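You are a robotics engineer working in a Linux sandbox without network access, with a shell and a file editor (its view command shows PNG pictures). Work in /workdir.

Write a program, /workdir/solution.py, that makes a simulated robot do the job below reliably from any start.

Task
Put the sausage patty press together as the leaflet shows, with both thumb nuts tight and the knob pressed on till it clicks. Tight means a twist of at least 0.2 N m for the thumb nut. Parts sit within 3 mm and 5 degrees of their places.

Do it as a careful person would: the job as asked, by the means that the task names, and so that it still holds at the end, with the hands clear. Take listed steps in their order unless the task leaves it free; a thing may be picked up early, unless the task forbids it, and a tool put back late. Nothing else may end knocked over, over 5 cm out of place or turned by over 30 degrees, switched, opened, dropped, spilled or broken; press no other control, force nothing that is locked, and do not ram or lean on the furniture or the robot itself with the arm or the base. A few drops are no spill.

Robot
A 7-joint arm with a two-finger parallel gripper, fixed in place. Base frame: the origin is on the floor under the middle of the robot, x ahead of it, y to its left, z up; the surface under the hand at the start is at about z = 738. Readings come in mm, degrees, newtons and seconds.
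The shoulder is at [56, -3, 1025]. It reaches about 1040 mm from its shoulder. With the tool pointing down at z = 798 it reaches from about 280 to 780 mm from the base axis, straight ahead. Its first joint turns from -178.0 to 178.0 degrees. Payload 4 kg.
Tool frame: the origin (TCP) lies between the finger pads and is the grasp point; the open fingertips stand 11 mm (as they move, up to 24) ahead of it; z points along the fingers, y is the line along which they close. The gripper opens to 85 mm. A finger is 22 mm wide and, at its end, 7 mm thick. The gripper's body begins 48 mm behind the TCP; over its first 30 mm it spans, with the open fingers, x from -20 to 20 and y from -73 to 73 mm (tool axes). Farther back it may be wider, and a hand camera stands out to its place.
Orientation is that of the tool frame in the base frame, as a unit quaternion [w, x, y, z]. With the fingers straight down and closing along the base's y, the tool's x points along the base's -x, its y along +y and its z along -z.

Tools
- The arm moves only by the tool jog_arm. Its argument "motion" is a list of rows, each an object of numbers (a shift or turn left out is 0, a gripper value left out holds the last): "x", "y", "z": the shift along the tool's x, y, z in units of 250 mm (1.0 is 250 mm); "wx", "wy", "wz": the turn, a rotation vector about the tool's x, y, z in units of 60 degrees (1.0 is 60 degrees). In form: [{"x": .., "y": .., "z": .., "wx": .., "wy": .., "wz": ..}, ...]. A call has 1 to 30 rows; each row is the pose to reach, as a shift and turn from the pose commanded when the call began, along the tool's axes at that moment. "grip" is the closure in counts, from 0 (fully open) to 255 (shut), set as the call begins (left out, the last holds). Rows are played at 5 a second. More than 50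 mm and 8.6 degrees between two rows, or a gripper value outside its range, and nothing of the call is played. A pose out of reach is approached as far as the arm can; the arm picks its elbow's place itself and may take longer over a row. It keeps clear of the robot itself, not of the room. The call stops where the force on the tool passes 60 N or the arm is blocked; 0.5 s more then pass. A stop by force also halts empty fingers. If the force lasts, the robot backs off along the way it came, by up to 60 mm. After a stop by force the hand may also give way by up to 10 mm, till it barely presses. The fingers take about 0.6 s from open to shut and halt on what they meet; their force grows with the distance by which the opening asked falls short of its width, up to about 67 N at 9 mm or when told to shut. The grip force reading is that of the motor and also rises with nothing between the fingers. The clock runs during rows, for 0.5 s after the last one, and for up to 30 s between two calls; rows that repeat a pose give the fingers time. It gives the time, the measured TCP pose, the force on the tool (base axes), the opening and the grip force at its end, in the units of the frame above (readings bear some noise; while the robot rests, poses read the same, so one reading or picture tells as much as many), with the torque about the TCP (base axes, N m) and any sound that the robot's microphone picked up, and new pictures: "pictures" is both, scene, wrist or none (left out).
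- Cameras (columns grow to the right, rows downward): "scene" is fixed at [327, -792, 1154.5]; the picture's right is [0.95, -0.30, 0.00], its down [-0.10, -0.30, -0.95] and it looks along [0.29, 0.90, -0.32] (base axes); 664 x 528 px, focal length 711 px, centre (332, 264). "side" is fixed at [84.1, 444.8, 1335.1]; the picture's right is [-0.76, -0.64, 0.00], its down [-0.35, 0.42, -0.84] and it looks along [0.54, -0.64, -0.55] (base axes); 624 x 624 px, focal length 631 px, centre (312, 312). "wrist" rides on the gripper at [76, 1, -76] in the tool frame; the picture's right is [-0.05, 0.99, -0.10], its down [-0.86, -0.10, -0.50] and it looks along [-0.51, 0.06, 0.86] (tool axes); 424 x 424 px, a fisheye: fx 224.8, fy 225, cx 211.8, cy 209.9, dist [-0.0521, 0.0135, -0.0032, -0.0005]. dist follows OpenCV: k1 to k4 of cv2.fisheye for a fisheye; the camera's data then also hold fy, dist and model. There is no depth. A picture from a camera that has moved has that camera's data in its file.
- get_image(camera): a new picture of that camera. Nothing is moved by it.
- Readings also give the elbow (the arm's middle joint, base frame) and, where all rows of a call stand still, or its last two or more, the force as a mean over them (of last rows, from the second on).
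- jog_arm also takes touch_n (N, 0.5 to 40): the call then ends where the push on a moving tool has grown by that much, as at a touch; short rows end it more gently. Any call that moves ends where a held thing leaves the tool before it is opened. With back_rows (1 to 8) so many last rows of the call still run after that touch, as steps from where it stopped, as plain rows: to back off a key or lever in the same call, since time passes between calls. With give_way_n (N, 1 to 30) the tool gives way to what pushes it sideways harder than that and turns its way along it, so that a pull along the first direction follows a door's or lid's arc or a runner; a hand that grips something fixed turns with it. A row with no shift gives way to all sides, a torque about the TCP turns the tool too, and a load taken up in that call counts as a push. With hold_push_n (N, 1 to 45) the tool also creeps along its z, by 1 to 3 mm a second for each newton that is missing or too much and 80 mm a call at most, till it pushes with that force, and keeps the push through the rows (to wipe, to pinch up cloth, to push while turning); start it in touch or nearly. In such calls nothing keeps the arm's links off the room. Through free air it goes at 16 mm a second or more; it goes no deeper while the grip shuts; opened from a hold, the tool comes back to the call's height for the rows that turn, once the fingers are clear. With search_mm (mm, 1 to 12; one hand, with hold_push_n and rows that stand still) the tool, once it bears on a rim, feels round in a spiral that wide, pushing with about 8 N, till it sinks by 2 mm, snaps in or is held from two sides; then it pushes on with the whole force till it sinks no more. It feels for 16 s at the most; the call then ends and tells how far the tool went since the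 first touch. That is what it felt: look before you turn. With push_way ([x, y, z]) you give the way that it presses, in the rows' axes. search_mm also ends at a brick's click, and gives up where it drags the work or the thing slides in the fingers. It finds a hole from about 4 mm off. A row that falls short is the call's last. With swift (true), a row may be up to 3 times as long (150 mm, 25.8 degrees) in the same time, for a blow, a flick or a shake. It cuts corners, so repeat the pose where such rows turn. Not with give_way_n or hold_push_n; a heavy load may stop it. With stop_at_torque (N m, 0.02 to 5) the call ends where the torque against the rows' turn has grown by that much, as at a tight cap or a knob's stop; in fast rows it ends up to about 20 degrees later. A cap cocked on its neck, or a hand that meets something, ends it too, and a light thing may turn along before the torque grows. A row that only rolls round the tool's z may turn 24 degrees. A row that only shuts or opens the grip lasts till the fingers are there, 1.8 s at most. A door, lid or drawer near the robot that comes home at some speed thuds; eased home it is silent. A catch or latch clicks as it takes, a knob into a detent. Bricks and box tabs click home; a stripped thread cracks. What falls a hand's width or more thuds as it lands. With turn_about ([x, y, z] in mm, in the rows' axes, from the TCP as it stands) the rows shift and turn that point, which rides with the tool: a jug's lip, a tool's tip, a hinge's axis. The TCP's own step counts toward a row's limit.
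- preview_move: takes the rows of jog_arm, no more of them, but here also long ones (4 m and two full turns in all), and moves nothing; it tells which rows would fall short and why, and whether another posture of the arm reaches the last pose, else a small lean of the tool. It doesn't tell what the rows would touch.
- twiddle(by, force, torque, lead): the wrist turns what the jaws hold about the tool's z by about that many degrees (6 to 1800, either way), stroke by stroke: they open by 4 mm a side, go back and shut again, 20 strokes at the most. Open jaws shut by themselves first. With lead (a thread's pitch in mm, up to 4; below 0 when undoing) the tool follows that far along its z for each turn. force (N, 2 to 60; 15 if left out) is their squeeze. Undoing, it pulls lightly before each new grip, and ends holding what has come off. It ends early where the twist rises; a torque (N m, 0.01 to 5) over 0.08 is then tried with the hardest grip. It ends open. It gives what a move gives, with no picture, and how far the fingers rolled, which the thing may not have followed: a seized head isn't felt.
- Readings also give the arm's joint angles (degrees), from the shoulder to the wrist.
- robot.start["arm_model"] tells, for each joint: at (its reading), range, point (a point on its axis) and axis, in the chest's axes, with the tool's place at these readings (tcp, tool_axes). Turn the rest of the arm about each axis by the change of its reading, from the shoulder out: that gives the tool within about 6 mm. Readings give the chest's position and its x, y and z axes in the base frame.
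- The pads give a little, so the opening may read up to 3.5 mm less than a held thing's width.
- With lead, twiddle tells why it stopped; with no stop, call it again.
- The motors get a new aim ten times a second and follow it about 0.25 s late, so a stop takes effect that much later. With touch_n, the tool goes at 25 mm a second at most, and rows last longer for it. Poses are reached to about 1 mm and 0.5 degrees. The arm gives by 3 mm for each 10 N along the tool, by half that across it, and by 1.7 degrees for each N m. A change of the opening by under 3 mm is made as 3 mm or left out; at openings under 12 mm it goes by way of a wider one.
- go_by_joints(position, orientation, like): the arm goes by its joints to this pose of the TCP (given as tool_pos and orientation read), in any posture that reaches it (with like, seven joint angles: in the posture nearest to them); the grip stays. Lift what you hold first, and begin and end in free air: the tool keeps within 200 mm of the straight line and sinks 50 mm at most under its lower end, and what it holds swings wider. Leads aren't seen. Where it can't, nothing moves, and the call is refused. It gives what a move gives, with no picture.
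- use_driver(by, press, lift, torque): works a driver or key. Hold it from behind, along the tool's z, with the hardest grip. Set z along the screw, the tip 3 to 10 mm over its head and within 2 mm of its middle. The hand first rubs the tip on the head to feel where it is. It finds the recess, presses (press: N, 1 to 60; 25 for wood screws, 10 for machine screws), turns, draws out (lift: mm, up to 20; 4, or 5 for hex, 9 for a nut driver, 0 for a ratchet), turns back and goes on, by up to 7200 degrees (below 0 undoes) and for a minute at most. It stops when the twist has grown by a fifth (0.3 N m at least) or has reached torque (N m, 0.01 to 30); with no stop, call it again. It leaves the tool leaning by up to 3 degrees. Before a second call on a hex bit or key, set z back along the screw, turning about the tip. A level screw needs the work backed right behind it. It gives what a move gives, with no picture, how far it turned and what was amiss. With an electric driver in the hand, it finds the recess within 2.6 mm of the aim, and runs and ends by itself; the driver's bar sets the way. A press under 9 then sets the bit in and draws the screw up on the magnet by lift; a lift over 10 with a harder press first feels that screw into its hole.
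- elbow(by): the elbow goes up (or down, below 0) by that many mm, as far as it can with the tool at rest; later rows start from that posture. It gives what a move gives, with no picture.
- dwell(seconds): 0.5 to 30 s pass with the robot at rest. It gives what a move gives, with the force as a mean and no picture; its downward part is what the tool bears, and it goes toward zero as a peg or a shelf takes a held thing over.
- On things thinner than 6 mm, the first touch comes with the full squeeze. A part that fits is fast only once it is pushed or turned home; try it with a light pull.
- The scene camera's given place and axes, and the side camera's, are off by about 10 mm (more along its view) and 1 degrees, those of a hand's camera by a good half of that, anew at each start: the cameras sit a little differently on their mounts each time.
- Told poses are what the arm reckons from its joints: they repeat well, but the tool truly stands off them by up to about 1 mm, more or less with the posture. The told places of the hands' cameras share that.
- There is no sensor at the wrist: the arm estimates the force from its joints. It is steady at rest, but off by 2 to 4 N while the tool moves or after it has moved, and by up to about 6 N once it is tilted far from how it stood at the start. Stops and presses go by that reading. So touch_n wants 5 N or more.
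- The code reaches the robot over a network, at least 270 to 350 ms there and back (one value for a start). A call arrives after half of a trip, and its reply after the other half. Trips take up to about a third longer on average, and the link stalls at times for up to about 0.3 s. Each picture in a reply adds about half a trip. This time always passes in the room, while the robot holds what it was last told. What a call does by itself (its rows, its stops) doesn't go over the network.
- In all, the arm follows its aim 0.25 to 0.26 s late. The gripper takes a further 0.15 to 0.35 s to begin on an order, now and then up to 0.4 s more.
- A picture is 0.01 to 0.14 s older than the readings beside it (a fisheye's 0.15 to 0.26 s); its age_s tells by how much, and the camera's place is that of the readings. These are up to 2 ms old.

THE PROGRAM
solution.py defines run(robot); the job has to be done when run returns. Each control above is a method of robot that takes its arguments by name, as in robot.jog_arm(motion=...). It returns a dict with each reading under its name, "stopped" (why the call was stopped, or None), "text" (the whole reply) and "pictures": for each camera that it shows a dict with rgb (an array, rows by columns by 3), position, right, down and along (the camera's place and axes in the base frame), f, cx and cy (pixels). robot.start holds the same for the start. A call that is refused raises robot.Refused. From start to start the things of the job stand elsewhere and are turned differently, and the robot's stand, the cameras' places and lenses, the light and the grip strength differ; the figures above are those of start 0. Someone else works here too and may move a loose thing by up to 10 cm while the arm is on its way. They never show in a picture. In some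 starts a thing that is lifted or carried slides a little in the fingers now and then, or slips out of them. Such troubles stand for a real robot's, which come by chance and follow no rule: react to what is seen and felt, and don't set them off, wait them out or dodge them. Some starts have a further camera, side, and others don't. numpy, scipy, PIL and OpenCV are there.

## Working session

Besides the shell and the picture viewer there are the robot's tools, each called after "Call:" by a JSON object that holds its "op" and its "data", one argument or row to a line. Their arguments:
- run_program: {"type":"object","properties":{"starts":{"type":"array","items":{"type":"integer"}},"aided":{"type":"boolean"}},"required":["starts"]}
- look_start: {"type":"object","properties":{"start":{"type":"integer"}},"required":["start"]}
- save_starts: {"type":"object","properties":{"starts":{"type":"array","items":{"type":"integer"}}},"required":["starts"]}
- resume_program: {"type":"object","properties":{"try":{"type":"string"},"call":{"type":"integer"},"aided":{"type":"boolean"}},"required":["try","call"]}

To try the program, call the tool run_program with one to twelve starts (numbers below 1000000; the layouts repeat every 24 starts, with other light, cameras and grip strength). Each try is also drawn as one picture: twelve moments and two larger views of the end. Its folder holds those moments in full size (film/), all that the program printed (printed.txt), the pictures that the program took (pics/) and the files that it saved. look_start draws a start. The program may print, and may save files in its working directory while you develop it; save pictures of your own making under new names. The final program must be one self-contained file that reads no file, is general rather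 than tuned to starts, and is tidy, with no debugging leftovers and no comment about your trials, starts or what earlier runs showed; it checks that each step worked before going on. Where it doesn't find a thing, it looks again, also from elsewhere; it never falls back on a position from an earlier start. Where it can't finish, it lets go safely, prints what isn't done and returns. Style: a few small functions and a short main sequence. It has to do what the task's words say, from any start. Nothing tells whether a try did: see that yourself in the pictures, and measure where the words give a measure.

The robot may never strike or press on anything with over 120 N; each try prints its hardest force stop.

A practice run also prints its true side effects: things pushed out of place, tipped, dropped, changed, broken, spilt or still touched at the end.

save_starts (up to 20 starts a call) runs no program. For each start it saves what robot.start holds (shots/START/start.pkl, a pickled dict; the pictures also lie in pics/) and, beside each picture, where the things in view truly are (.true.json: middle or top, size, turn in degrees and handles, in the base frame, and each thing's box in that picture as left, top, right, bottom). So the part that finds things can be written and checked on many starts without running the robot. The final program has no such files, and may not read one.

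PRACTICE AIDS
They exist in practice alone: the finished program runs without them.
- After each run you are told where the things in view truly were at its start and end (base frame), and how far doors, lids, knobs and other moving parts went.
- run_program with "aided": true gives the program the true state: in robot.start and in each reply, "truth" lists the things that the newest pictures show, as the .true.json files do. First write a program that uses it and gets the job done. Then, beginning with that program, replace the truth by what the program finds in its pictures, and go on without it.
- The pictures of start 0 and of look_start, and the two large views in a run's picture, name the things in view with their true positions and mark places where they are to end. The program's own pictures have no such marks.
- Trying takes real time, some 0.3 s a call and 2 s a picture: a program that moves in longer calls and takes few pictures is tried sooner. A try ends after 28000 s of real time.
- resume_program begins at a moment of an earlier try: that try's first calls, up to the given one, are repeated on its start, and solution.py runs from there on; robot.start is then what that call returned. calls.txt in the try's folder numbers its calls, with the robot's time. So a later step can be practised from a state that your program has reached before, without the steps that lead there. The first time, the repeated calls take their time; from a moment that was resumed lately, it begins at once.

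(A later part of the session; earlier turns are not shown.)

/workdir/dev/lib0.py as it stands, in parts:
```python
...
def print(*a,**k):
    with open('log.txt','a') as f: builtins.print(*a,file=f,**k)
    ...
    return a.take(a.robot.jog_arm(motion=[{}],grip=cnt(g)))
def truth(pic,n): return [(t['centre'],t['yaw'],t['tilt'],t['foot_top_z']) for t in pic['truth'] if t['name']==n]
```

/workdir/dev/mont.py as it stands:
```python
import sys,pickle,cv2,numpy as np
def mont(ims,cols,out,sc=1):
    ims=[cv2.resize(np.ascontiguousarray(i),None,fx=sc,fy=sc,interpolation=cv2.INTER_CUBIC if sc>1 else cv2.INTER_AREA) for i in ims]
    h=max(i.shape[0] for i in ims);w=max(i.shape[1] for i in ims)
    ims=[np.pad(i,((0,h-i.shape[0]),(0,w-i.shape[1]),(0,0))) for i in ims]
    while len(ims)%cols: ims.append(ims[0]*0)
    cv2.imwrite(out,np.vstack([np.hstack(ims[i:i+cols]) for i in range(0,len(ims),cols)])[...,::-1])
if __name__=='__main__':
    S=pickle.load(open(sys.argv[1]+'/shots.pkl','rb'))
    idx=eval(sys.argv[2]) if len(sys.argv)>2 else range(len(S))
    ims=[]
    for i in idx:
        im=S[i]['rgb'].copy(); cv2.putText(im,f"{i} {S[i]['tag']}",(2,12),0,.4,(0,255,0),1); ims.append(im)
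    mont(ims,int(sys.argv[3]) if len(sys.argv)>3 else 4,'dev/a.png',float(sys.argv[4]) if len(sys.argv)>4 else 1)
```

Call:
{"op": "run_program", "data": {
  "starts": [12,13,14,15,16,17,18,19,20,21,22,23],
  "aided": true
}}

```text
start 12: the program ran to its end; ended at 85 s after 51 calls; force stops 0; side effects: none; picture: runs/010_start12/film.png
truly, at the start (base frame, mm): press base middle [560.0, -13.0, 791.0], turned -172.0 degrees; grooved disc middle [640.0, 110.0, 745.0], turned -113.0 degrees; patty ring middle [712.0, 162.0, 756.0], turned 79.0 degrees; plunger middle [501.0, 132.0, 791.0], turned 2.0 degrees; cross bar middle [712.0, -23.0, 745.0], turned -72.0 degrees; thumb nut middle [626.0, 375.0, 746.0], turned 155.0 degrees; thumb nut middle [564.0, 224.0, 746.0], turned 148.0 degrees; press knob middle [691.0, 240.0, 756.0], turned -48.0 degrees
truly, at the end (base frame, mm): press base middle [560.0, -13.0, 791.0], turned -172.0 degrees; grooved disc middle [640.0, 110.0, 745.0], turned -113.0 degrees; patty ring middle [743.0, 77.0, 756.0], turned 79.0 degrees; plunger middle [501.0, 132.0, 791.0], turned 2.0 degrees; cross bar middle [712.0, -23.0, 745.0], turned -72.0 degrees; thumb nut middle [626.0, 375.0, 746.0], turned 155.0 degrees; thumb nut middle [564.0, 224.0, 746.0], turned 148.0 degrees; press knob middle [691.0, 240.0, 756.0], turned -48.0 degrees; leaflet middle [932.0, 118.0, 866.0], turned -87.0 degrees

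start 13: the program ran to its end; ended at 92 s after 57 calls; force stops 0; side effects: none; picture: runs/010_start13/film.png
truly, at the start (base frame, mm): press base middle [490.0, -12.0, 784.0], turned -53.0 degrees; grooved disc middle [552.0, 193.0, 738.0], turned -45.0 degrees; patty ring middle [752.0, -15.0, 749.0], turned -87.0 degrees; plunger middle [583.0, 331.0, 784.0], turned -142.0 degrees; cross bar middle [674.0, 94.0, 739.0], turned -168.0 degrees; thumb nut middle [696.0, 308.0, 740.0], turned -61.0 degrees; thumb nut middle [635.0, 225.0, 740.0], turned 62.0 degrees; press knob middle [749.0, 248.0, 749.0], turned -7.0 degrees; biscuit bottom middle [569.0, -271.0, 743.0], turned -160.0 degrees; sausage patty middle [543.0, -200.0, 743.0], turned -135.0 degrees; freezer tray middle [565.0, -466.0, 739.0], turned -43.0 degrees; biscuit bottom middle [645.0, -244.0, 743.0], turned -90.0 degrees; small sheet pan middle [633.0, -208.0, 736.0], turned -70.0 degrees; sausage patty middle [620.0, -173.0, 743.0], turned -65.0 degrees; tray cover middle [756.0, -422.0, 777.0], turned -80.0 degrees; biscuit bottom middle [722.0, -216.0, 743.0], turned -20.0 degrees
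truly, at the end (base frame, mm): press base middle [490.0, -12.0, 784.0], turned -53.0 degrees; grooved disc middle [552.0, 193.0, 738.0], turned -45.0 degrees; patty ring middle [752.0, -15.0, 749.0], turned -87.0 degrees; plunger middle [583.0, 331.0, 784.0], turned -142.0 degrees; cross bar middle [674.0, 94.0, 739.0], turned -168.0 degrees; thumb nut middle [696.0, 308.0, 740.0], turned -61.0 degrees; thumb nut middle [635.0, 225.0, 740.0], turned 62.0 degrees; press knob middle [749.0, 248.0, 749.0], turned -7.0 degrees; leaflet middle [903.0, 184.0, 862.0], turned -86.0 degrees; sausage patty middle [696.0, -145.0, 743.0], turned 5.0 degrees

start 14: the program ran to its end; ended at 94 s after 57 calls; force stops 0; side effects: none; picture: runs/010_start14/film.png
truly, at the start (base frame, mm): press base middle [691.0, 215.0, 798.0], turned -8.0 degrees; grooved disc middle [750.0, 80.0, 751.0], turned -87.0 degrees; patty ring middle [496.0, -59.0, 762.0], turned -93.0 degrees; plunger middle [576.0, 347.0, 798.0], turned -154.0 degrees; cross bar middle [465.0, 106.0, 751.0], turned 61.0 degrees; thumb nut middle [607.0, 432.0, 752.0], turned 174.0 degrees; thumb nut middle [566.0, 188.0, 752.0], turned 95.0 degrees; press knob middle [684.0, 434.0, 762.0], turned 34.0 degrees
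truly, at the end (base frame, mm): press base middle [691.0, 215.0, 798.0], turned -8.0 degrees; grooved disc middle [750.0, 80.0, 751.0], turned -87.0 degrees; patty ring middle [496.0, -59.0, 762.0], turned -93.0 degrees; plunger middle [576.0, 347.0, 798.0], turned -154.0 degrees; cross bar middle [465.0, 106.0, 751.0], turned 61.0 degrees; thumb nut middle [607.0, 432.0, 752.0], turned 174.0 degrees; thumb nut middle [566.0, 188.0, 752.0], turned 95.0 degrees; press knob middle [684.0, 434.0, 762.0], turned 34.0 degrees; leaflet middle [909.0, 272.0, 872.0], turned -82.0 degrees

start 15: the program ran to its end; ended at 102 s after 63 calls; force stops 0; side effects: none; picture: runs/010_start15/film.png
truly, at the start (base frame, mm): press base middle [546.0, 141.0, 792.0], turned 159.0 degrees; grooved disc middle [455.0, 350.0, 748.0], turned 89.0 degrees; patty ring middle [604.0, 366.0, 758.0], turned -83.0 degrees; plunger middle [465.0, 492.0, 792.0], turned -109.0 degrees; cross bar middle [712.0, 309.0, 748.0], turned -91.0 degrees; thumb nut middle [630.0, 458.0, 749.0], turned 79.0 degrees; thumb nut middle [380.0, 30.0, 749.0], turned -54.0 degrees; press knob middle [711.0, 116.0, 758.0], turned 11.0 degrees
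truly, at the end (base frame, mm): press base middle [546.0, 141.0, 792.0], turned 159.0 degrees; grooved disc middle [455.0, 350.0, 748.0], turned 89.0 degrees; patty ring middle [604.0, 366.0, 758.0], turned -83.0 degrees; plunger middle [465.0, 492.0, 792.0], turned -109.0 degrees; cross bar middle [712.0, 309.0, 748.0], turned -91.0 degrees; thumb nut middle [542.0, 444.0, 749.0], turned 78.0 degrees; thumb nut middle [380.0, 30.0, 749.0], turned -54.0 degrees; press knob middle [711.0, 116.0, 758.0], turned 11.0 degrees; sausage patty middle [729.0, -28.0, 752.0], turned -7.0 degrees; sausage patty middle [650.0, -39.0, 752.0], turned -77.0 degrees; small sheet pan middle [655.0, -78.0, 745.0], turned -82.0 degrees; leaflet middle [886.0, 286.0, 869.0], turned -86.0 degrees; sausage patty middle [571.0, -50.0, 752.0], turned -147.0 degrees; biscuit bottom middle [740.0, -107.0, 753.0], turned -32.0 degrees; biscuit bottom middle [661.0, -118.0, 753.0], turned -102.0 degrees; biscuit bottom middle [582.0, -129.0, 753.0], turned -172.0 degrees

start 16: the program ran to its end; ended at 92 s after 57 calls; force stops 0; side effects: none; picture: runs/010_start16/film.png
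truly, at the start (base frame, mm): press base middle [638.0, -178.0, 795.0], turned -86.0 degrees; grooved disc middle [592.0, -409.0, 751.0], turned -76.0 degrees; patty ring middle [738.0, -2.0, 762.0], turned 138.0 degrees; plunger middle [735.0, -153.0, 795.0], turned -70.0 degrees; cross bar middle [759.0, -300.0, 751.0], turned 119.0 degrees; thumb nut middle [530.0, -110.0, 752.0], turned 72.0 degrees; thumb nut middle [480.0, -431.0, 752.0], turned -25.0 degrees; press knob middle [576.0, -327.0, 761.0], turned -161.0 degrees
truly, at the end (base frame, mm): press base middle [638.0, -178.0, 795.0], turned -86.0 degrees; grooved disc middle [592.0, -409.0, 751.0], turned -76.0 degrees; patty ring middle [738.0, -2.0, 762.0], turned 138.0 degrees; plunger middle [735.0, -153.0, 795.0], turned -70.0 degrees; cross bar middle [759.0, -300.0, 751.0], turned 119.0 degrees; thumb nut middle [530.0, -110.0, 752.0], turned 72.0 degrees; thumb nut middle [480.0, -431.0, 752.0], turned -25.0 degrees; press knob middle [576.0, -327.0, 761.0], turned -161.0 degrees; sausage patty middle [612.0, -503.0, 755.0], turned -153.0 degrees; sausage patty middle [692.0, -501.0, 755.0], turned -83.0 degrees; small sheet pan middle [693.0, -539.0, 749.0], turned -88.0 degrees; biscuit bottom middle [614.0, -580.0, 756.0], turned -178.0 degrees; sausage patty middle [772.0, -499.0, 755.0], turned -13.0 degrees; biscuit bottom middle [694.0, -578.0, 756.0], turned -108.0 degrees; biscuit bottom middle [775.0, -576.0, 756.0], turned -38.0 degrees; leaflet middle [944.0, -187.0, 876.0], turned -87.0 degrees

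start 17: the program ran to its end; ended at 87 s after 51 calls; force stops 0; side effects: none; picture: runs/010_start17/film.png
truly, at the start (base frame, mm): press base middle [636.0, 249.0, 783.0], turned -99.0 degrees; grooved disc middle [819.0, 85.0, 739.0], turned 72.0 degrees; patty ring middle [472.0, 79.0, 750.0], turned 99.0 degrees; plunger middle [768.0, 282.0, 783.0], turned 13.0 degrees; cross bar middle [639.0, 84.0, 740.0], turned 0.0 degrees; thumb nut middle [738.0, 201.0, 741.0], turned 94.0 degrees; thumb nut middle [544.0, 266.0, 741.0], turned -90.0 degrees; press knob middle [450.0, 298.0, 750.0], turned -62.0 degrees; biscuit bottom middle [595.0, -133.0, 744.0], turned 171.0 degrees; biscuit bottom middle [673.0, -145.0, 744.0], turned -119.0 degrees; freezer tray middle [600.0, -400.0, 741.0], turned -85.0 degrees; sausage patty middle [607.0, -60.0, 744.0], turned -164.0 degrees; small sheet pan middle [679.0, -109.0, 737.0], turned -99.0 degrees; sausage patty middle [685.0, -72.0, 744.0], turned -94.0 degrees; biscuit bottom middle [750.0, -158.0, 744.0], turned -49.0 degrees; tray cover middle [775.0, -365.0, 781.0], turned -95.0 degrees
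truly, at the end (base frame, mm): press base middle [636.0, 249.0, 783.0], turned -99.0 degrees; grooved disc middle [819.0, 85.0, 739.0], turned 72.0 degrees; patty ring middle [472.0, 79.0, 750.0], turned 99.0 degrees; plunger middle [768.0, 282.0, 783.0], turned 13.0 degrees; cross bar middle [639.0, 84.0, 740.0], turned 0.0 degrees; thumb nut middle [738.0, 201.0, 741.0], turned 94.0 degrees; thumb nut middle [544.0, 266.0, 741.0], turned -90.0 degrees; press knob middle [450.0, 298.0, 750.0], turned -62.0 degrees; sausage patty middle [607.0, -60.0, 744.0], turned -164.0 degrees

start 18: the program ran to its end; ended at 84 s after 51 calls; force stops 0; side effects: none; picture: runs/010_start18/film.png
truly, at the start (base frame, mm): press base middle [603.0, 271.0, 800.0], turned -104.0 degrees; grooved disc middle [659.0, 400.0, 754.0], turned 120.0 degrees; patty ring middle [490.0, 365.0, 765.0], turned 179.0 degrees; plunger middle [723.0, 541.0, 800.0], turned -4.0 degrees; cross bar middle [715.0, 191.0, 755.0], turned -77.0 degrees; thumb nut middle [591.0, 405.0, 756.0], turned -5.0 degrees; thumb nut middle [504.0, 90.0, 756.0], turned -171.0 degrees; press knob middle [470.0, 189.0, 765.0], turned 47.0 degrees; biscuit bottom middle [564.0, -61.0, 759.0], turned 163.0 degrees; biscuit bottom middle [638.0, -84.0, 759.0], turned -127.0 degrees; sausage patty middle [586.0, 10.0, 759.0], turned -172.0 degrees; small sheet pan middle [649.0, -48.0, 752.0], turned -107.0 degrees; sausage patty middle [660.0, -13.0, 759.0], turned -102.0 degrees; biscuit bottom middle [712.0, -106.0, 759.0], turned -57.0 degrees
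truly, at the end (base frame, mm): press base middle [603.0, 271.0, 800.0], turned -104.0 degrees; grooved disc middle [659.0, 400.0, 754.0], turned 120.0 degrees; patty ring middle [490.0, 365.0, 765.0], turned 179.0 degrees; plunger middle [723.0, 541.0, 800.0], turned -4.0 degrees; cross bar middle [715.0, 191.0, 755.0], turned -77.0 degrees; thumb nut middle [591.0, 405.0, 756.0], turned -5.0 degrees; thumb nut middle [504.0, 90.0, 756.0], turned -171.0 degrees; press knob middle [470.0, 189.0, 765.0], turned 47.0 degrees; sausage patty middle [586.0, 10.0, 759.0], turned -172.0 degrees; biscuit bottom middle [564.0, -61.0, 759.0], turned 163.0 degrees; sausage patty middle [660.0, -13.0, 759.0], turned -102.0 degrees; small sheet pan middle [649.0, -48.0, 752.0], turned -107.0 degrees; biscuit bottom middle [638.0, -84.0, 759.0], turned -127.0 degrees; sausage patty middle [734.0, -36.0, 759.0], turned -32.0 degrees; biscuit bottom middle [712.0, -106.0, 759.0], turned -57.0 degrees; leaflet middle [895.0, 253.0, 873.0], turned -86.0 degrees

start 19: the program ran to its end; ended at 91 s after 57 calls; force stops 0; side effects: none; picture: runs/010_start19/film.png
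truly, at the start (base frame, mm): press base middle [561.0, 145.0, 802.0], turned 131.0 degrees; grooved disc middle [520.0, 276.0, 755.0], turned 24.0 degrees; patty ring middle [692.0, 156.0, 766.0], turned -173.0 degrees; plunger middle [628.0, 305.0, 802.0], turned -74.0 degrees; cross bar middle [759.0, 269.0, 755.0], turned 141.0 degrees; thumb nut middle [757.0, 48.0, 756.0], turned -96.0 degrees; thumb nut middle [739.0, 88.0, 756.0], turned -176.0 degrees; press knob middle [783.0, -27.0, 766.0], turned -49.0 degrees
truly, at the end (base frame, mm): press base middle [561.0, 145.0, 802.0], turned 131.0 degrees; grooved disc middle [520.0, 276.0, 755.0], turned 24.0 degrees; patty ring middle [692.0, 156.0, 766.0], turned -173.0 degrees; plunger middle [628.0, 305.0, 802.0], turned -74.0 degrees; cross bar middle [759.0, 269.0, 755.0], turned 141.0 degrees; thumb nut middle [757.0, 48.0, 756.0], turned -96.0 degrees; thumb nut middle [739.0, 88.0, 756.0], turned -176.0 degrees; press knob middle [783.0, -27.0, 766.0], turned -49.0 degrees; sausage patty middle [915.0, -14.0, 759.0], turned 64.0 degrees; sausage patty middle [899.0, -91.0, 759.0], turned -6.0 degrees; sausage patty middle [883.0, -167.0, 759.0], turned -76.0 degrees; small sheet pan middle [936.0, -98.0, 752.0], turned -11.0 degrees; biscuit bottom middle [988.0, -29.0, 760.0], turned 39.0 degrees; biscuit bottom middle [972.0, -105.0, 760.0], turned -31.0 degrees; biscuit bottom middle [957.0, -182.0, 760.0], turned -101.0 degrees; leaflet middle [967.0, 308.0, 873.0], turned -52.0 degrees

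start 20: the program ran to its end; ended at 89 s after 51 calls; force stops 0; side effects: none; picture: runs/010_start20/film.png
truly, at the start (base frame, mm): press base middle [538.0, 133.0, 785.0], turned 149.0 degrees; grooved disc middle [746.0, 261.0, 738.0], turned 31.0 degrees; patty ring middle [732.0, -110.0, 749.0], turned 176.0 degrees; plunger middle [646.0, 303.0, 785.0], turned 15.0 degrees; cross bar middle [737.0, 91.0, 738.0], turned -108.0 degrees; thumb nut middle [568.0, 241.0, 739.0], turned 175.0 degrees; thumb nut middle [545.0, 14.0, 739.0], turned 38.0 degrees; press knob middle [655.0, -77.0, 749.0], turned -119.0 degrees
truly, at the end (base frame, mm): press base middle [538.0, 133.0, 785.0], turned 149.0 degrees; grooved disc middle [746.0, 261.0, 738.0], turned 31.0 degrees; patty ring middle [732.0, -110.0, 749.0], turned 176.0 degrees; plunger middle [646.0, 303.0, 785.0], turned 15.0 degrees; cross bar middle [737.0, 91.0, 738.0], turned -108.0 degrees; thumb nut middle [568.0, 241.0, 739.0], turned 175.0 degrees; thumb nut middle [545.0, 14.0, 739.0], turned 38.0 degrees; press knob middle [655.0, -77.0, 749.0], turned -119.0 degrees; sausage patty middle [627.0, -225.0, 742.0], turned -86.0 degrees; sausage patty middle [704.0, -227.0, 742.0], turned -16.0 degrees; sausage patty middle [551.0, -223.0, 742.0], turned -156.0 degrees; small sheet pan middle [626.0, -263.0, 735.0], turned -91.0 degrees; biscuit bottom middle [625.0, -302.0, 743.0], turned -111.0 degrees; biscuit bottom middle [702.0, -304.0, 743.0], turned -41.0 degrees; biscuit bottom middle [549.0, -300.0, 743.0], turned 179.0 degrees; leaflet middle [920.0, 78.0, 858.0], turned -95.0 degrees

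start 21: the program ran to its end; ended at 91 s after 63 calls; force stops 0; side effects: none; picture: runs/010_start21/film.png
truly, at the start (base frame, mm): press base middle [442.0, 368.0, 787.0], turned -97.0 degrees; grooved disc middle [581.0, 68.0, 739.0], turned 70.0 degrees; patty ring middle [649.0, 263.0, 751.0], turned 115.0 degrees; plunger middle [767.0, 244.0, 787.0], turned -175.0 degrees; cross bar middle [672.0, 413.0, 740.0], turned 51.0 degrees; thumb nut middle [641.0, 196.0, 741.0], turned 119.0 degrees; thumb nut middle [621.0, 140.0, 741.0], turned -41.0 degrees; press knob middle [533.0, 219.0, 750.0], turned 29.0 degrees; biscuit bottom middle [562.0, -135.0, 744.0], turned 161.0 degrees; sausage patty middle [588.0, -61.0, 743.0], turned -174.0 degrees; biscuit bottom middle [637.0, -162.0, 744.0], turned -129.0 degrees; small sheet pan middle [650.0, -124.0, 737.0], turned -109.0 degrees; sausage patty middle [663.0, -87.0, 743.0], turned -104.0 degrees; biscuit bottom middle [712.0, -188.0, 744.0], turned -59.0 degrees; sausage patty middle [738.0, -113.0, 743.0], turned -34.0 degrees; freezer tray middle [578.0, -390.0, 740.0], turned -83.0 degrees
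truly, at the end (base frame, mm): press base middle [442.0, 368.0, 787.0], turned -97.0 degrees; grooved disc middle [581.0, 68.0, 739.0], turned 70.0 degrees; patty ring middle [649.0, 263.0, 751.0], turned 115.0 degrees; plunger middle [767.0, 244.0, 787.0], turned -175.0 degrees; cross bar middle [672.0, 413.0, 740.0], turned 51.0 degrees; thumb nut middle [641.0, 196.0, 741.0], turned 119.0 degrees; thumb nut middle [621.0, 140.0, 741.0], turned -41.0 degrees; press knob middle [533.0, 219.0, 750.0], turned 29.0 degrees; sausage patty middle [588.0, -61.0, 743.0], turned -174.0 degrees; sausage patty middle [663.0, -87.0, 743.0], turned -104.0 degrees; biscuit bottom middle [562.0, -135.0, 744.0], turned 161.0 degrees; small sheet pan middle [650.0, -124.0, 737.0], turned -109.0 degrees; leaflet middle [947.0, 239.0, 859.0], turned -94.0 degrees; sausage patty middle [738.0, -113.0, 743.0], turned -34.0 degrees; biscuit bottom middle [637.0, -162.0, 744.0], turned -129.0 degrees

start 22: the program ran to its end; ended at 104 s after 69 calls; force stops 0; side effects: none; picture: runs/010_start22/film.png
truly, at the start (base frame, mm): press base middle [520.0, 100.0, 790.0], turned 113.0 degrees; grooved disc middle [506.0, 387.0, 743.0], turned -99.0 degrees; patty ring middle [710.0, 23.0, 754.0], turned 54.0 degrees; plunger middle [729.0, 381.0, 790.0], turned 39.0 degrees; cross bar middle [717.0, 178.0, 743.0], turned -82.0 degrees; thumb nut middle [773.0, 37.0, 744.0], turned -31.0 degrees; thumb nut middle [783.0, 117.0, 744.0], turned 172.0 degrees; press knob middle [527.0, 304.0, 754.0], turned 158.0 degrees; sausage patty middle [606.0, -110.0, 747.0], turned -156.0 degrees; biscuit bottom middle [605.0, -185.0, 748.0], turned 179.0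 degrees; sausage patty middle [686.0, -111.0, 747.0], turned -86.0 degrees; small sheet pan middle [685.0, -148.0, 740.0], turned -91.0 degrees; biscuit bottom middle [685.0, -186.0, 748.0], turned -111.0 degrees; sausage patty middle [766.0, -112.0, 747.0], turned -16.0 degrees; biscuit bottom middle [765.0, -187.0, 748.0], turned -41.0 degrees
truly, at the end (base frame, mm): press base middle [520.0, 100.0, 790.0], turned 113.0 degrees; grooved disc middle [506.0, 387.0, 743.0], turned -99.0 degrees; patty ring middle [710.0, 23.0, 754.0], turned 54.0 degrees; plunger middle [729.0, 381.0, 790.0], turned 39.0 degrees; cross bar middle [717.0, 178.0, 743.0], turned -82.0 degrees; thumb nut middle [773.0, 37.0, 744.0], turned -31.0 degrees; thumb nut middle [783.0, 117.0, 744.0], turned 172.0 degrees; press knob middle [527.0, 304.0, 754.0], turned 158.0 degrees; leaflet middle [909.0, 224.0, 865.0], turned -84.0 degrees; sausage patty middle [606.0, -110.0, 747.0], turned -156.0 degrees

start 23: the program ran to its end; ended at 88 s after 57 calls; force stops 0; side effects: none; picture: runs/010_start23/film.png
truly, at the start (base frame, mm): press base middle [523.0, 157.0, 801.0], turned 59.0 degrees; grooved disc middle [483.0, 24.0, 755.0], turned -108.0 degrees; patty ring middle [673.0, 284.0, 766.0], turned 1.0 degrees; plunger middle [472.0, 329.0, 801.0], turned 66.0 degrees; cross bar middle [736.0, 110.0, 756.0], turned 71.0 degrees; thumb nut middle [546.0, 376.0, 757.0], turned 113.0 degrees; thumb nut middle [544.0, -25.0, 757.0], turned 42.0 degrees; press knob middle [663.0, -48.0, 766.0], turned -87.0 degrees; biscuit bottom middle [623.0, -215.0, 760.0], turned -174.0 degrees; freezer tray middle [594.0, -418.0, 756.0], turned -124.0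 degrees; sausage patty middle [615.0, -137.0, 760.0], turned -149.0 degrees; biscuit bottom middle [700.0, -206.0, 760.0], turned -104.0 degrees; small sheet pan middle [695.0, -167.0, 753.0], turned -84.0 degrees; sausage patty middle [691.0, -129.0, 760.0], turned -79.0 degrees; tray cover middle [761.0, -421.0, 794.0], turned -104.0 degrees; biscuit bottom middle [776.0, -198.0, 760.0], turned -34.0 degrees
truly, at the end (base frame, mm): press base middle [523.0, 157.0, 801.0], turned 59.0 degrees; grooved disc middle [483.0, 24.0, 755.0], turned -108.0 degrees; patty ring middle [673.0, 284.0, 766.0], turned 1.0 degrees; plunger middle [472.0, 329.0, 801.0], turned 66.0 degrees; cross bar middle [736.0, 110.0, 756.0], turned 71.0 degrees; thumb nut middle [546.0, 376.0, 757.0], turned 113.0 degrees; thumb nut middle [544.0, -25.0, 757.0], turned 42.0 degrees; press knob middle [663.0, -48.0, 766.0], turned -87.0 degrees; sausage patty middle [691.0, -129.0, 760.0], turned -79.0 degrees; sausage patty middle [615.0, -137.0, 760.0], turned -149.0 degrees; sausage patty middle [768.0, -120.0, 760.0], turned -9.0 degrees; small sheet pan middle [695.0, -167.0, 753.0], turned -84.0 degrees; biscuit bottom middle [700.0, -206.0, 760.0], turned -104.0 degrees; biscuit bottom middle [623.0, -215.0, 760.0], turned -174.0 degrees; biscuit bottom middle [776.0, -198.0, 760.0], turned -34.0 degrees; leaflet middle [925.0, 217.0, 879.0], turned -84.0 degrees
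```

```bash
cd /workdir; python3 - <<'E'
import sys; sys.path.insert(0,'dev')
from mont import *
ims=[]
for r,ix in (('009_start3',(1,2,5,6)),('009_start9',(2,3,7,8)),('010_start16',(0,1,5,7)),('010_start22',(2,4,6,8))):
    S=pickle.load(open(f'runs/{r}/shots.pkl','rb')); ims+=[S[i]['rgb'] for i in ix]
mont(ims,4,'dev/a.png',.9)
E
```

```text
(no output)
```

View /workdir/dev/a.png

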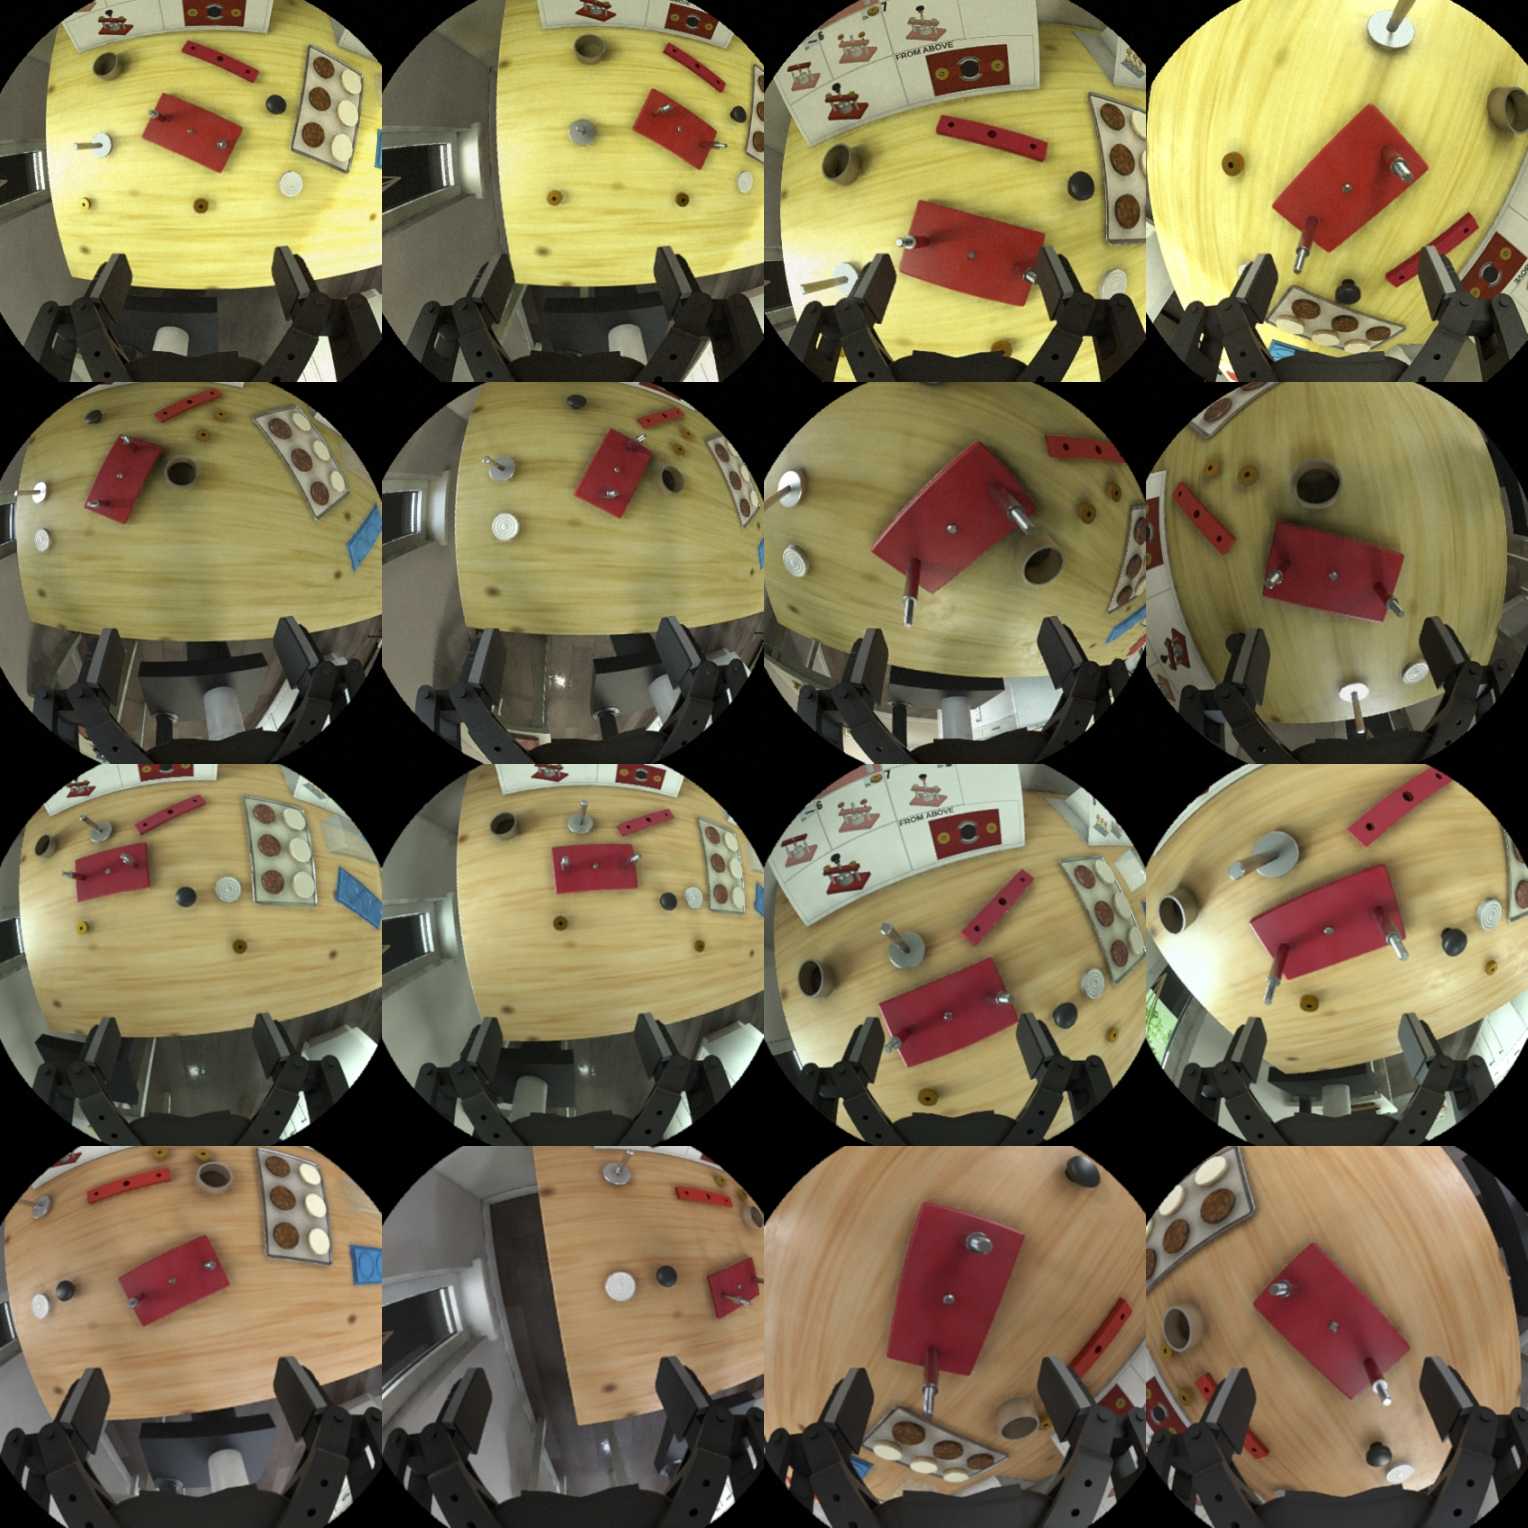

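```bash
cd /workdir
cat > dev/p1_model.py <<'E'
"""Puts the patty press together: disc, ring, plunger, cross bar, two thumb nuts, knob.

The parts are found by fitting their outlines to pictures of the wrist camera, whose mount is
calibrated on them first. Lengths are in mm, angles in degrees, poses are 4 x 4 matrices.
"""
import cv2
import numpy as np
from scipy import ndimage
from scipy.spatial import cKDTree
from scipy.spatial.transform import Rotation

norm = np.linalg.norm


# ---------------------------------------------------------------- poses

def shift(x=0.0, y=0.0, z=0.0):
    pose = np.eye(4)
    pose[:3, 3] = x, y, z
    return pose


def turn(x=0.0, y=0.0, z=0.0):
    pose = np.eye(4)
    pose[:3, :3] = cv2.Rodrigues(np.radians([x, y, z]))[0]
    return pose


def inverse(pose):
    return np.linalg.inv(pose)


def moved(pose, points):
    return np.asarray(points) @ pose[:3, :3].T + pose[:3, 3]


def origin(pose):
    return pose[:3, 3].copy()


def with_origin(pose, point):
    return shift(*(point - origin(pose))) @ pose


def twist(pose):
    """The shift and the rotation vector of a pose."""
    return np.r_[origin(pose), Rotation.from_matrix(pose[:3, :3]).as_rotvec(degrees=True)]


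def from_twist(values):
    return shift(*values[:3]) @ turn(*values[3:])


def heading(vector):
    return np.degrees(np.arctan2(vector[1], vector[0]))


def wrap(angle, period=360):
    return (angle + period / 2) % period - period / 2


# ---------------------------------------------------------------- shapes

class Shape:
    """A part at nominal size, upright, with its origin under its middle.

    solids: (x, half length, half width, profile); a profile of (radius, z) is swept round that rectangle.
    circles: (x, radius, z, facing) of holes and grooves.
    tint: weights of log R, G, B whose sum is higher on the part than around it.
    """

    def __init__(self, solids, circles, tint):
        self.solids = [(x, a, b, np.array(profile, float)) for x, a, b, profile in solids]
        self.tint = tint
        self.height = max(profile[-1, 1] for *_, profile in self.solids)
        edges = [edge for solid in self.solids for edge in self.solid_edges(*solid)]
        edges += [self.rim(x, 0, 0, r, z, (0, up), (0, up), True) for x, r, z, up in circles]
        self.points, self.tangents, self.left, self.right, self.sharp = map(np.concatenate, zip(*edges))

    @staticmethod
    def rim(x, a, b, r, z, below, above, sharp):
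        """Points of a level edge, their tangents and the normals of the two faces that meet there."""
        if a:
            long, short = np.linspace(-a, a, int(a)), np.linspace(-b, b, int(b))
            sides = [(a, v, 0) for v in short] + [(u, b, 1) for u in long]
            u, v, quarter = np.array(sides + [(-u, -v, k + 2) for u, v, k in sides]).T
            angle = quarter * np.pi / 2
        else:
            angle = np.linspace(0, 2 * np.pi, 2 * int(10 + 2 * r), endpoint=False)
            u = v = 0 * angle
        out, up = np.c_[np.cos(angle), np.sin(angle), 0 * angle], np.array([0, 0, 1])
        return (np.c_[x + u, v, z + 0 * u] + r * out, np.cross(up, out), below[0] * out + below[1] * up,
                above[0] * out + above[1] * up, np.full(len(u), sharp))

    def solid_edges(self, x, a, b, profile):
        """The rims of a solid and, on a round one, the lines up its side that may form its outline."""
        steps = np.diff(profile, axis=0)
        normals = np.vstack([(0, -1), steps[:, ::-1] * (1, -1) / norm(steps, axis=1)[:, None], (0, 1)])
        for (r, z), below, above in zip(profile, normals, normals[1:]):
            yield self.rim(x, a, b, r, z, below, above, below @ above < 0.5)
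        for start, step, normal in zip(profile, steps, normals[1:] if a == 0 else []):
            for share in np.arange(0.7, norm(step), 2) / norm(step):
                points, tangents, out, _, sharp = self.rim(x, 0, 0, *(start + share * step), normal, normal, False)
                spread = tangents * np.tan(np.pi / len(points))
                yield points, np.cross(out, tangents), out - spread, out + spread, sharp

    def distance(self, points):
        """Rough distance to the surface, below 0 inside."""
        x, y, z = np.moveaxis(points, -1, 0)
        gaps = []
        for middle, a, b, profile in self.solids:
            radius = np.hypot(np.maximum(abs(x - middle) - a, 0), np.maximum(abs(y) - b, 0))
            ends = np.maximum(profile[0, 1] - z, z - profile[-1, 1])
            gaps.append(np.maximum(radius - np.interp(z, profile[:, 1], profile[:, 0]), ends))
        return np.min(gaps, axis=0)


RED, PALE, DARK, BRASS = (1, -1, 0), (-2, 0, 2), (-1, 0, 0), (0, 1, -1)
POST_X, PLATE_TOP, POST_TOP, STUD_TOP = 60, 18, 80, 108
BASE = Shape([(0, 83, 48, [(1, 0), (2, 1), (2, PLATE_TOP - 1), (1, PLATE_TOP)]),
              (0, 0, 0, [(5, PLATE_TOP), (5, 22), (4, 23)])]
             + [(x, 0, 0, profile) for x in (-POST_X, POST_X)
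                for profile in ([(7, PLATE_TOP), (7, POST_TOP)], [(4, POST_TOP), (4, STUD_TOP - 2), (3, STUD_TOP)])],
             [], RED)
DISC = Shape([(0, 0, 0, [(26, 0), (26, 12), (25, 13)])], [], PALE)
RING = Shape([(0, 0, 0, [(30, 0), (30, 36)])], [(0, 27, 36, 1), (0, 27, 0, -1)], DARK)
PLUNGER = Shape([(0, 0, 0, [(26, 0), (26, 9), (25, 10)]), (0, 0, 0, [(5.5, 10), (5.5, 107), (4.5, 108)])], [], PALE)
BAR = Shape([(0, 79, 13, [(0.3, 0), (1, 0.7), (1, 13.3), (0.3, 14)])],
            [(x, r, 14, 1) for x, r in ((-POST_X, 4.7), (0, 6.5), (POST_X, 4.7))], RED)
NUT = Shape([(0, 0, 0, [(14.7, 0), (14.7, 16)])], [(0, 4.3, 16, 1), (0, 4.3, 0, -1)], BRASS)
KNOB = Shape([(0, 0, 0, [(11, 0), (11, 16)]),
              (0, 0, 0, [(11, 15), (17, 18), (19.5, 21), (20, 24), (19.5, 28), (16, 32), (9, 34.3), (2, 35)])], [], DARK)


def tip_length(opening):
    """How far the fingertips stand ahead of the TCP: they swing on links as they close."""
    return np.sqrt(57.15 ** 2 - (opening / 2 - 5) ** 2) - 32.7 + opening / 140


def hand_distance(points, opening):
    """Rough distance of points in the tool frame to the fingers, their links and the gripper's body."""
    x, y, z = np.moveaxis(points, -1, 0)
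    x, y, back = abs(x), abs(y), tip_length(opening) - z
    fingers = np.max([x - 11, opening / 2 - y, y - opening / 2 - 7 - 0.3 * np.maximum(back, 0), -back, back - 40], 0)
    links = np.max([x - 20, 0.7 * (y - opening / 2 + 18 - back), y - 73, 36 - back], 0)
    return np.minimum(fingers, links)


class Part:
    def __init__(self, name, shape):
        self.name, self.shape = name, shape
        self.pose = None
E
cat > dev/p2_vision.py <<'E'


# ---------------------------------------------------------------- vision

class View:
    """A picture of the wrist camera, with the tool's pose and opening."""

    def __init__(self, picture, tool, opening):
        self.tool, self.opening = tool, opening
        self.told = shift(*picture["position"])
        self.told[:3, :3] = np.c_[picture["right"], picture["down"], picture["along"]]
        self.focal = np.array([picture["f"], picture.get("fy", picture["f"])])
        self.centre = np.array([picture["cx"], picture["cy"]])
        self.dist = picture["dist"]
        self.rgb = picture["rgb"].astype(np.float32)

    def project(self, points):
        """Pixels of points given in the camera's frame."""
        radius = np.hypot(points[..., 0], points[..., 1]) + 1e-9
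        angle = np.minimum(np.arctan2(radius, points[..., 2]), 1.4)
        bent = angle * np.polyval([*self.dist[::-1], 1], angle ** 2)
        return points[..., :2] * (bent / radius)[..., None] * self.focal + self.centre

    def in_frame(self, pixels):
        size = np.array(self.rgb.shape[1::-1])
        return (abs(pixels - size / 2) < size / 2 - 5).all(-1) & (norm(pixels - self.centre, axis=-1) < 0.52 * size[0])


def sample(image, pixels):
    return cv2.remap(image, pixels.astype(np.float32), None, cv2.INTER_LINEAR, borderMode=cv2.BORDER_REPLICATE)


def nearest_edges(view, pixels, normals, reach):
    """Offset along each normal, in pixels, of the clearest edge within reach, and a weight for it."""
    steps = np.arange(-reach - 2, reach + 2.1, 0.25)
    line = pixels[:, None] + steps[:, None] * normals[:, None]
    along = normals[:, None, ::-1] * (1, -1)
    colour = np.sqrt(sum(sample(view.rgb, line + k * along) for k in (-1, 0, 1)) / 3 + 30)
    slope = 4 * norm(ndimage.gaussian_filter1d(colour, 2.2, axis=1, order=1), axis=2)
    before, here, after = slope[:, :-2], slope[:, 1:-1], slope[:, 2:]
    steps = steps[1:-1]
    merit = (here >= before) * (here > after) * (abs(steps) <= reach) * here * np.exp(-(steps / reach) ** 2)
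    best = np.arange(len(pixels)), merit.argmax(1)
    fine = (after - before)[best] / np.maximum(2 * here - before - after, 1e-6)[best] / 8
    return steps[best[1]] + np.clip(fine, -0.2, 0.2), (merit[best] > 0) * np.clip(here[best] / 0.5 - 0.2, 0, 1)


class Scene:
    """What is known of the table, the parts and the camera's mount."""

    def __init__(self):
        self.table, self.scale, self.mount = 738.0, 0.96, np.eye(4)
        self.parts = []

    def camera(self, view):
        return view.told @ self.mount

    def pixels(self, view, points):
        return view.project(moved(inverse(self.camera(view)), points))

    def distance(self, part, points):
        return self.scale * part.shape.distance(moved(inverse(part.pose), points) / self.scale)

    def in_sight(self, view, points):
        """Which points lie in the picture and are not hidden by the hand."""
        to_tool = inverse(view.tool)
        eye, local = moved(to_tool, origin(self.camera(view))), moved(to_tool, points)
        free = view.in_frame(self.pixels(view, points))
        for x in (20, 11, 4, -4, -11):
            share = (eye[0] - x) / np.maximum(eye[0] - local[..., :1], eye[0] - x)
            free &= hand_distance(eye + share * (local - eye), view.opening) > 2
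        return free

    def outline(self, view, part, others=(), spacing=2):
        """The visible edge points of a part: in its own frame, as pixels, their outward normals, which bound it."""
        shape, eye = part.shape, origin(self.camera(view))
        rays = moved(inverse(part.pose), eye) / self.scale - shape.points
        left, right = (rays * shape.left).sum(1) > 0, (rays * shape.right).sum(1) > 0
        index = np.flatnonzero((left != right) | (shape.sharp & left))
        points = moved(part.pose, self.scale * shape.points[index])
        rays = (eye - points) / norm(eye - points, axis=1)[:, None]
        path = points[:, None] + np.r_[1.5, 3:120:3][:, None] * rays[:, None]
        seen = self.in_sight(view, points) & (self.distance(part, path).min(1) > -0.25)
        for other in others:
            if other is not part and norm(origin(other.pose) - origin(part.pose)) < 200:
                seen &= self.distance(other, path).min(1) > 0
        index, points = index[seen], points[seen]
        pixels, bounding = self.pixels(view, points), (left != right)[index]
        keep = np.flatnonzero(bounding | (cKDTree(pixels[bounding]).query(pixels)[0] > 3))
        keep = keep[np.unique(pixels[keep] // spacing, axis=0, return_index=True)[1]]
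        index, points, pixels = index[keep], points[keep], pixels[keep]
        along, out = (self.pixels(view, points + 0.1 * way[index] @ part.pose[:3, :3].T) - pixels
                      for way in (shape.tangents, shape.left + shape.right))
        normals = along[:, ::-1] * (1, -1) / (norm(along, axis=1)[:, None] + 1e-12)
        normals[(normals * out).sum(1) < 0] *= -1
        return shape.points[index], pixels, normals, bounding[keep]

    def match(self, view, part, reach):
        """Pairs a part's outline with edges of the picture."""
        others = [other for other in self.parts if other.pose is not None]
        points, pixels, normals, _ = self.outline(view, part, others)
        offsets, weights = nearest_edges(view, pixels, normals, reach) if len(points) else np.zeros((2, 0))
        return points, pixels + offsets[:, None] * normals, normals, weights

    def misfit(self, view, part, points, edges, normals, _):
        return ((self.pixels(view, moved(part.pose, self.scale * points)) - edges) * normals).sum(1)

    def support(self, views, part):
        """The share of a part's visible outline that the pictures bear out."""
        found = [np.zeros(8)]
        for view in views:
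            match = self.match(view, part, 2)
            found.append((abs(self.misfit(view, part, *match)) < 1) * np.minimum(3 * match[-1], 1))
        return np.concatenate(found).mean()

    def fit(self, views, parts, apply, spread, reaches):
        """Finds the values, of about the given spread, with which apply(values) lays the outlines on the edges."""
        values, unit = np.zeros(len(spread)), np.eye(len(spread))
        for reach in reaches:
            matches = [(view, part, *self.match(view, part, reach)) for view in views for part in parts]
            trust = np.concatenate([match[-1] for match in matches])

            def errors(trial):
                apply(trial * spread)
                return np.concatenate([self.misfit(*match) for match in matches])

            error, step = errors(values), 0 * values
            slopes = np.array([(errors(values + 0.01 * axis) - error) / 0.01 for axis in unit])
            for _ in range(8):
                weighted = slopes * trust / (1 + ((error + step @ slopes) / (0.25 * reach)) ** 2)
                step = -np.linalg.solve(weighted @ slopes.T + unit, weighted @ error + values)
            values = values + step
            apply(values * spread)

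    def calibrate(self, views, parts, reaches):
        """Fits the camera's mount, the table's height, the parts' size and their places on the table together."""
        mount, table, scale, poses = self.mount, self.table, self.scale, [part.pose for part in parts]

        def apply(values):
            self.mount, self.table, self.scale = mount @ from_twist(values[:6]), table + values[6], scale + values[7]
            for part, pose, (x, y, yaw) in zip(parts, poses, values[8:].reshape(-1, 3)):
                part.pose = shift(x, y, values[6]) @ pose @ turn(z=yaw)

        self.fit(views, parts, apply, [4, 4, 4, 0.7, 0.7, 0.7, 10, 0.04] + [10, 10, 5] * len(parts), reaches)
E
cat > dev/ds.py <<'E'
import glob,pickle,json,sys,time
sys.path.insert(0,'/workdir/dev')
from mont import mont
for f in sorted(glob.glob('/workdir/dev/p[0-9]_*.py')): exec(compile(open(f).read(),f,'exec'))
np.set_printoptions(precision=2,suppress=True,linewidth=170)
NAMES={'press base':'BASE','grooved disc':'DISC','patty ring':'RING','plunger':'PLUNGER','cross bar':'BAR','thumb nut':'NUT','press knob':'KNOB'}
def mkview(s):
    T=shift(*s['p']); T[:3,:3]=s['R']; v=View(s,T,s['gap']); v.tag=s['tag']; v.truth=s['truth']; return v
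def load(n):
    d=glob.glob(f'/workdir/runs/0[01][90]_start{n}')[0]
    V=[mkview(s) for s in pickle.load(open(d+'/shots.pkl','rb'))]
    T={}
    for c in('scene','side','wrist'):
        for t in json.load(open(f'/workdir/shots/{n}/pics/000_{c}.true.json'))['things']:
            if t['name'] in NAMES: T[(t['name'],tuple(t['centre']))]=t
    return V,sorted(T.values(),key=lambda t:list(NAMES).index(t['name']))
def draw(sc,v,parts,k=3,box=None):
    im=cv2.resize(v.rgb.astype(np.uint8),None,fx=k,fy=k,interpolation=cv2.INTER_CUBIC)
    for p in parts:
        _,px,n,b=sc.outline(v,p,[q for q in sc.parts if q.pose is not None],spacing=3)
        for q,bb in zip(px,b): cv2.circle(im,tuple(np.round(((q+.5)*k-.5)*8).astype(int)),7,(0,255,0) if bb else (0,200,255),-1,cv2.LINE_AA,3)
    if box:
        c,w=box; c=np.clip(np.array(c),w//2,424-w//2).astype(int); im=im[(c[1]-w//2)*k:(c[1]+w//2)*k,(c[0]-w//2)*k:(c[0]+w//2)*k]
    return im
def init(T):
    sc=Scene(); sc.table=T[0]['foot_top_z'][0]; sc.scale=T[0]['size'][0]/170; sc.parts=[]
    for t in T:
        p=Part(t['name'],globals()[NAMES[t['name']]]); p.pose=shift(*t['centre'][:2],sc.table)@turn(z=t['yaw']); sc.parts.append(p)
    return sc
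E
cat > dev/t1.py <<'E'
from ds import *
out={}
for n in range(24):
    V,T=load(n); sc=init(T); t0=time.time()
    sc.calibrate(V[:9],sc.parts[:1],(14,10,6,3,2)); m1=twist(sc.mount)
    sc.calibrate(V[:9],sc.parts,(3,2,1.5)); m2=twist(sc.mount)
    if n not in(4,5,11,12,15): sc.calibrate(V,sc.parts,(3,2,1.5))
    m3=twist(sc.mount)
    e=np.array([origin(p.pose)[:2]-t['centre'][:2] for p,t in zip(sc.parts,T)])
    print(n,m3,(m1-m3)[:3],(m2-m3)[:3],'%.1f %.3f'%(sc.table-T[0]['foot_top_z'][0],sc.scale-T[0]['size'][0]/170),e.mean(0),'%.2f'%e.std(0).mean(),'%.0fs'%(time.time()-t0))
    out[n]=(sc.mount,sc.table,sc.scale,[p.pose for p in sc.parts])
pickle.dump(out,open('cal.pkl','wb'))
E
cd dev; python3 t1.py
```

```text
0 [  6.37  -5.18 -13.23  -0.46   0.13  -0.16] [0.08 0.74 0.19] [-0.05  0.06  0.02] 2.3 -0.005 [0.34 0.62] 0.36 4s
1 [-1.71  0.64 -6.32  0.56 -0.1  -0.15] [-0.17  0.21  0.52] [0.41 0.06 0.03] 2.8 -0.020 [-0.17 -0.51] 0.46 4s
2 [ 5.38  5.32  8.28 -0.02  0.26 -0.33] [0.04 1.37 0.03] [0.22 0.53 0.01] -1.8 -0.006 [-1.21  1.11] 0.36 4s
3 [ 8.13  6.36 -4.63  0.36 -0.08  0.14] [0.21 0.6  2.01] [ 0.44 -0.06  0.26] 5.1 -0.016 [-0.13 -0.98] 0.37 4s
4 [-3.18 -0.53 12.26  0.06  0.29 -0.34] [-0.51  0.21  0.1 ] [0. 0. 0.] 1.8 -0.029 [0.07 0.11] 0.50 1s
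5 [ 1.1   2.53 -5.72 -0.26  0.2   0.7 ] [-0.76  0.43  0.68] [0. 0. 0.] 1.4 -0.010 [-0.31 -0.07] 0.58 1s
6 [-0.6   7.15  8.07 -0.29  0.32  0.1 ] [-0.04  0.88  0.15] [ 0.22  0.27 -0.29] 0.5 -0.011 [-0.09 -0.54] 0.38 4s
7 [ 1.25 -2.13 -1.67  0.15 -0.19 -0.37] [-0.15  0.91 -0.13] [ 0.13  0.41 -0.1 ] 1.8 -0.015 [-0.05  0.43] 0.38 4s
8 [ 3.81  3.4  -2.54 -0.71 -0.59 -0.07] [-0.84  1.44  1.48] [-0.53  0.24  0.77] -0.7 -0.022 [ 0.2  -0.21] 0.45 3s
9 [-5.54 -3.59 10.94 -0.05  0.15 -0.56] [0.12 0.84 0.35] [0.11 0.26 0.22] 2.9 -0.011 [ 0.48 -0.86] 0.30 3s
10 [ 2.34  2.09  0.53 -0.04  0.04 -0.95] [0.04 1.16 0.78] [0.62 1.   0.22] 1.3 -0.018 [-0.8  -0.08] 0.43 3s
11 [ 3.78  0.41 -0.22  0.15  0.1   0.09] [-0.59 -0.1   0.47] [0. 0. 0.] -0.8 -0.014 [0.02 0.4 ] 0.45 1s
12 [ 0.18  7.17 -7.51 -0.11  0.28  0.41] [0.61 0.23 0.18] [0. 0. 0.] 1.8 -0.018 [-0.38  0.36] 0.42 1s
13 [ 4.97  4.39  2.33 -0.15  0.29  0.69] [-0.35  0.56  0.61] [-0.16  0.15  0.21] 1.7 -0.007 [-0.23  0.03] 0.33 3s
14 [ 0.84  0.26 -0.55  0.37  0.32 -0.06] [0.18 1.16 0.8 ] [0.03 0.37 0.06] -0.6 -0.011 [0.05 0.56] 0.28 4s
15 [-1.56  9.39 -2.26 -0.53  0.63  0.51] [-0.27  0.34  0.75] [0. 0. 0.] 0.7 -0.015 [0.03 0.54] 0.63 1s
16 [-0.58 -3.45 -0.64 -0.16 -0.04 -0.41] [-0.26  0.61  1.25] [ 0.06 -0.56 -0.32] 2.8 -0.021 [0.13 0.61] 0.42 4s
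17 [ 4.67 -1.94  0.92 -0.11  0.03 -0.1 ] [-0.08  0.51  0.36] [ 0.02  0.13 -0.19] 1.9 -0.010 [-0.11 -0.27] 0.35 4s
18 [-1.44 -1.04 -8.09  0.13 -0.31  0.2 ] [0.03 1.29 1.66] [0.19 0.29 0.17] 1.3 -0.013 [-0.15 -0.35] 0.35 4s
19 [ 1.58  3.81  6.96 -0.24 -0.22 -0.21] [-0.22  0.88  0.79] [-0.09  0.47  0.19] 2.8 -0.014 [ 0.18 -0.27] 0.35 4s
20 [ 2.17  3.88 -1.13 -0.37  0.23  0.05] [0.02 0.83 0.5 ] [ 0.12  0.26 -0.09] 0.2 -0.010 [-0.84  1.48] 0.38 3s
21 [ 4.62  7.25 -3.18 -0.31 -0.16  0.21] [0.05 0.33 0.55] [0.41 0.32 0.83] 1.9 -0.012 [ 0.6  -0.34] 0.39 4s
22 [-1.08  7.66 12.11  0.08 -0.03  0.12] [0.05 0.61 0.38] [0.4  0.63 0.77] -0.0 -0.012 [-0.63  0.07] 0.36 3s
23 [ 2.95  1.51  2.78 -0.52 -0.08  0.17] [0.18 0.25 0.38] [ 0.25  0.18 -0.47] 0.9 -0.018 [0.38 0.14] 0.32 3s
```

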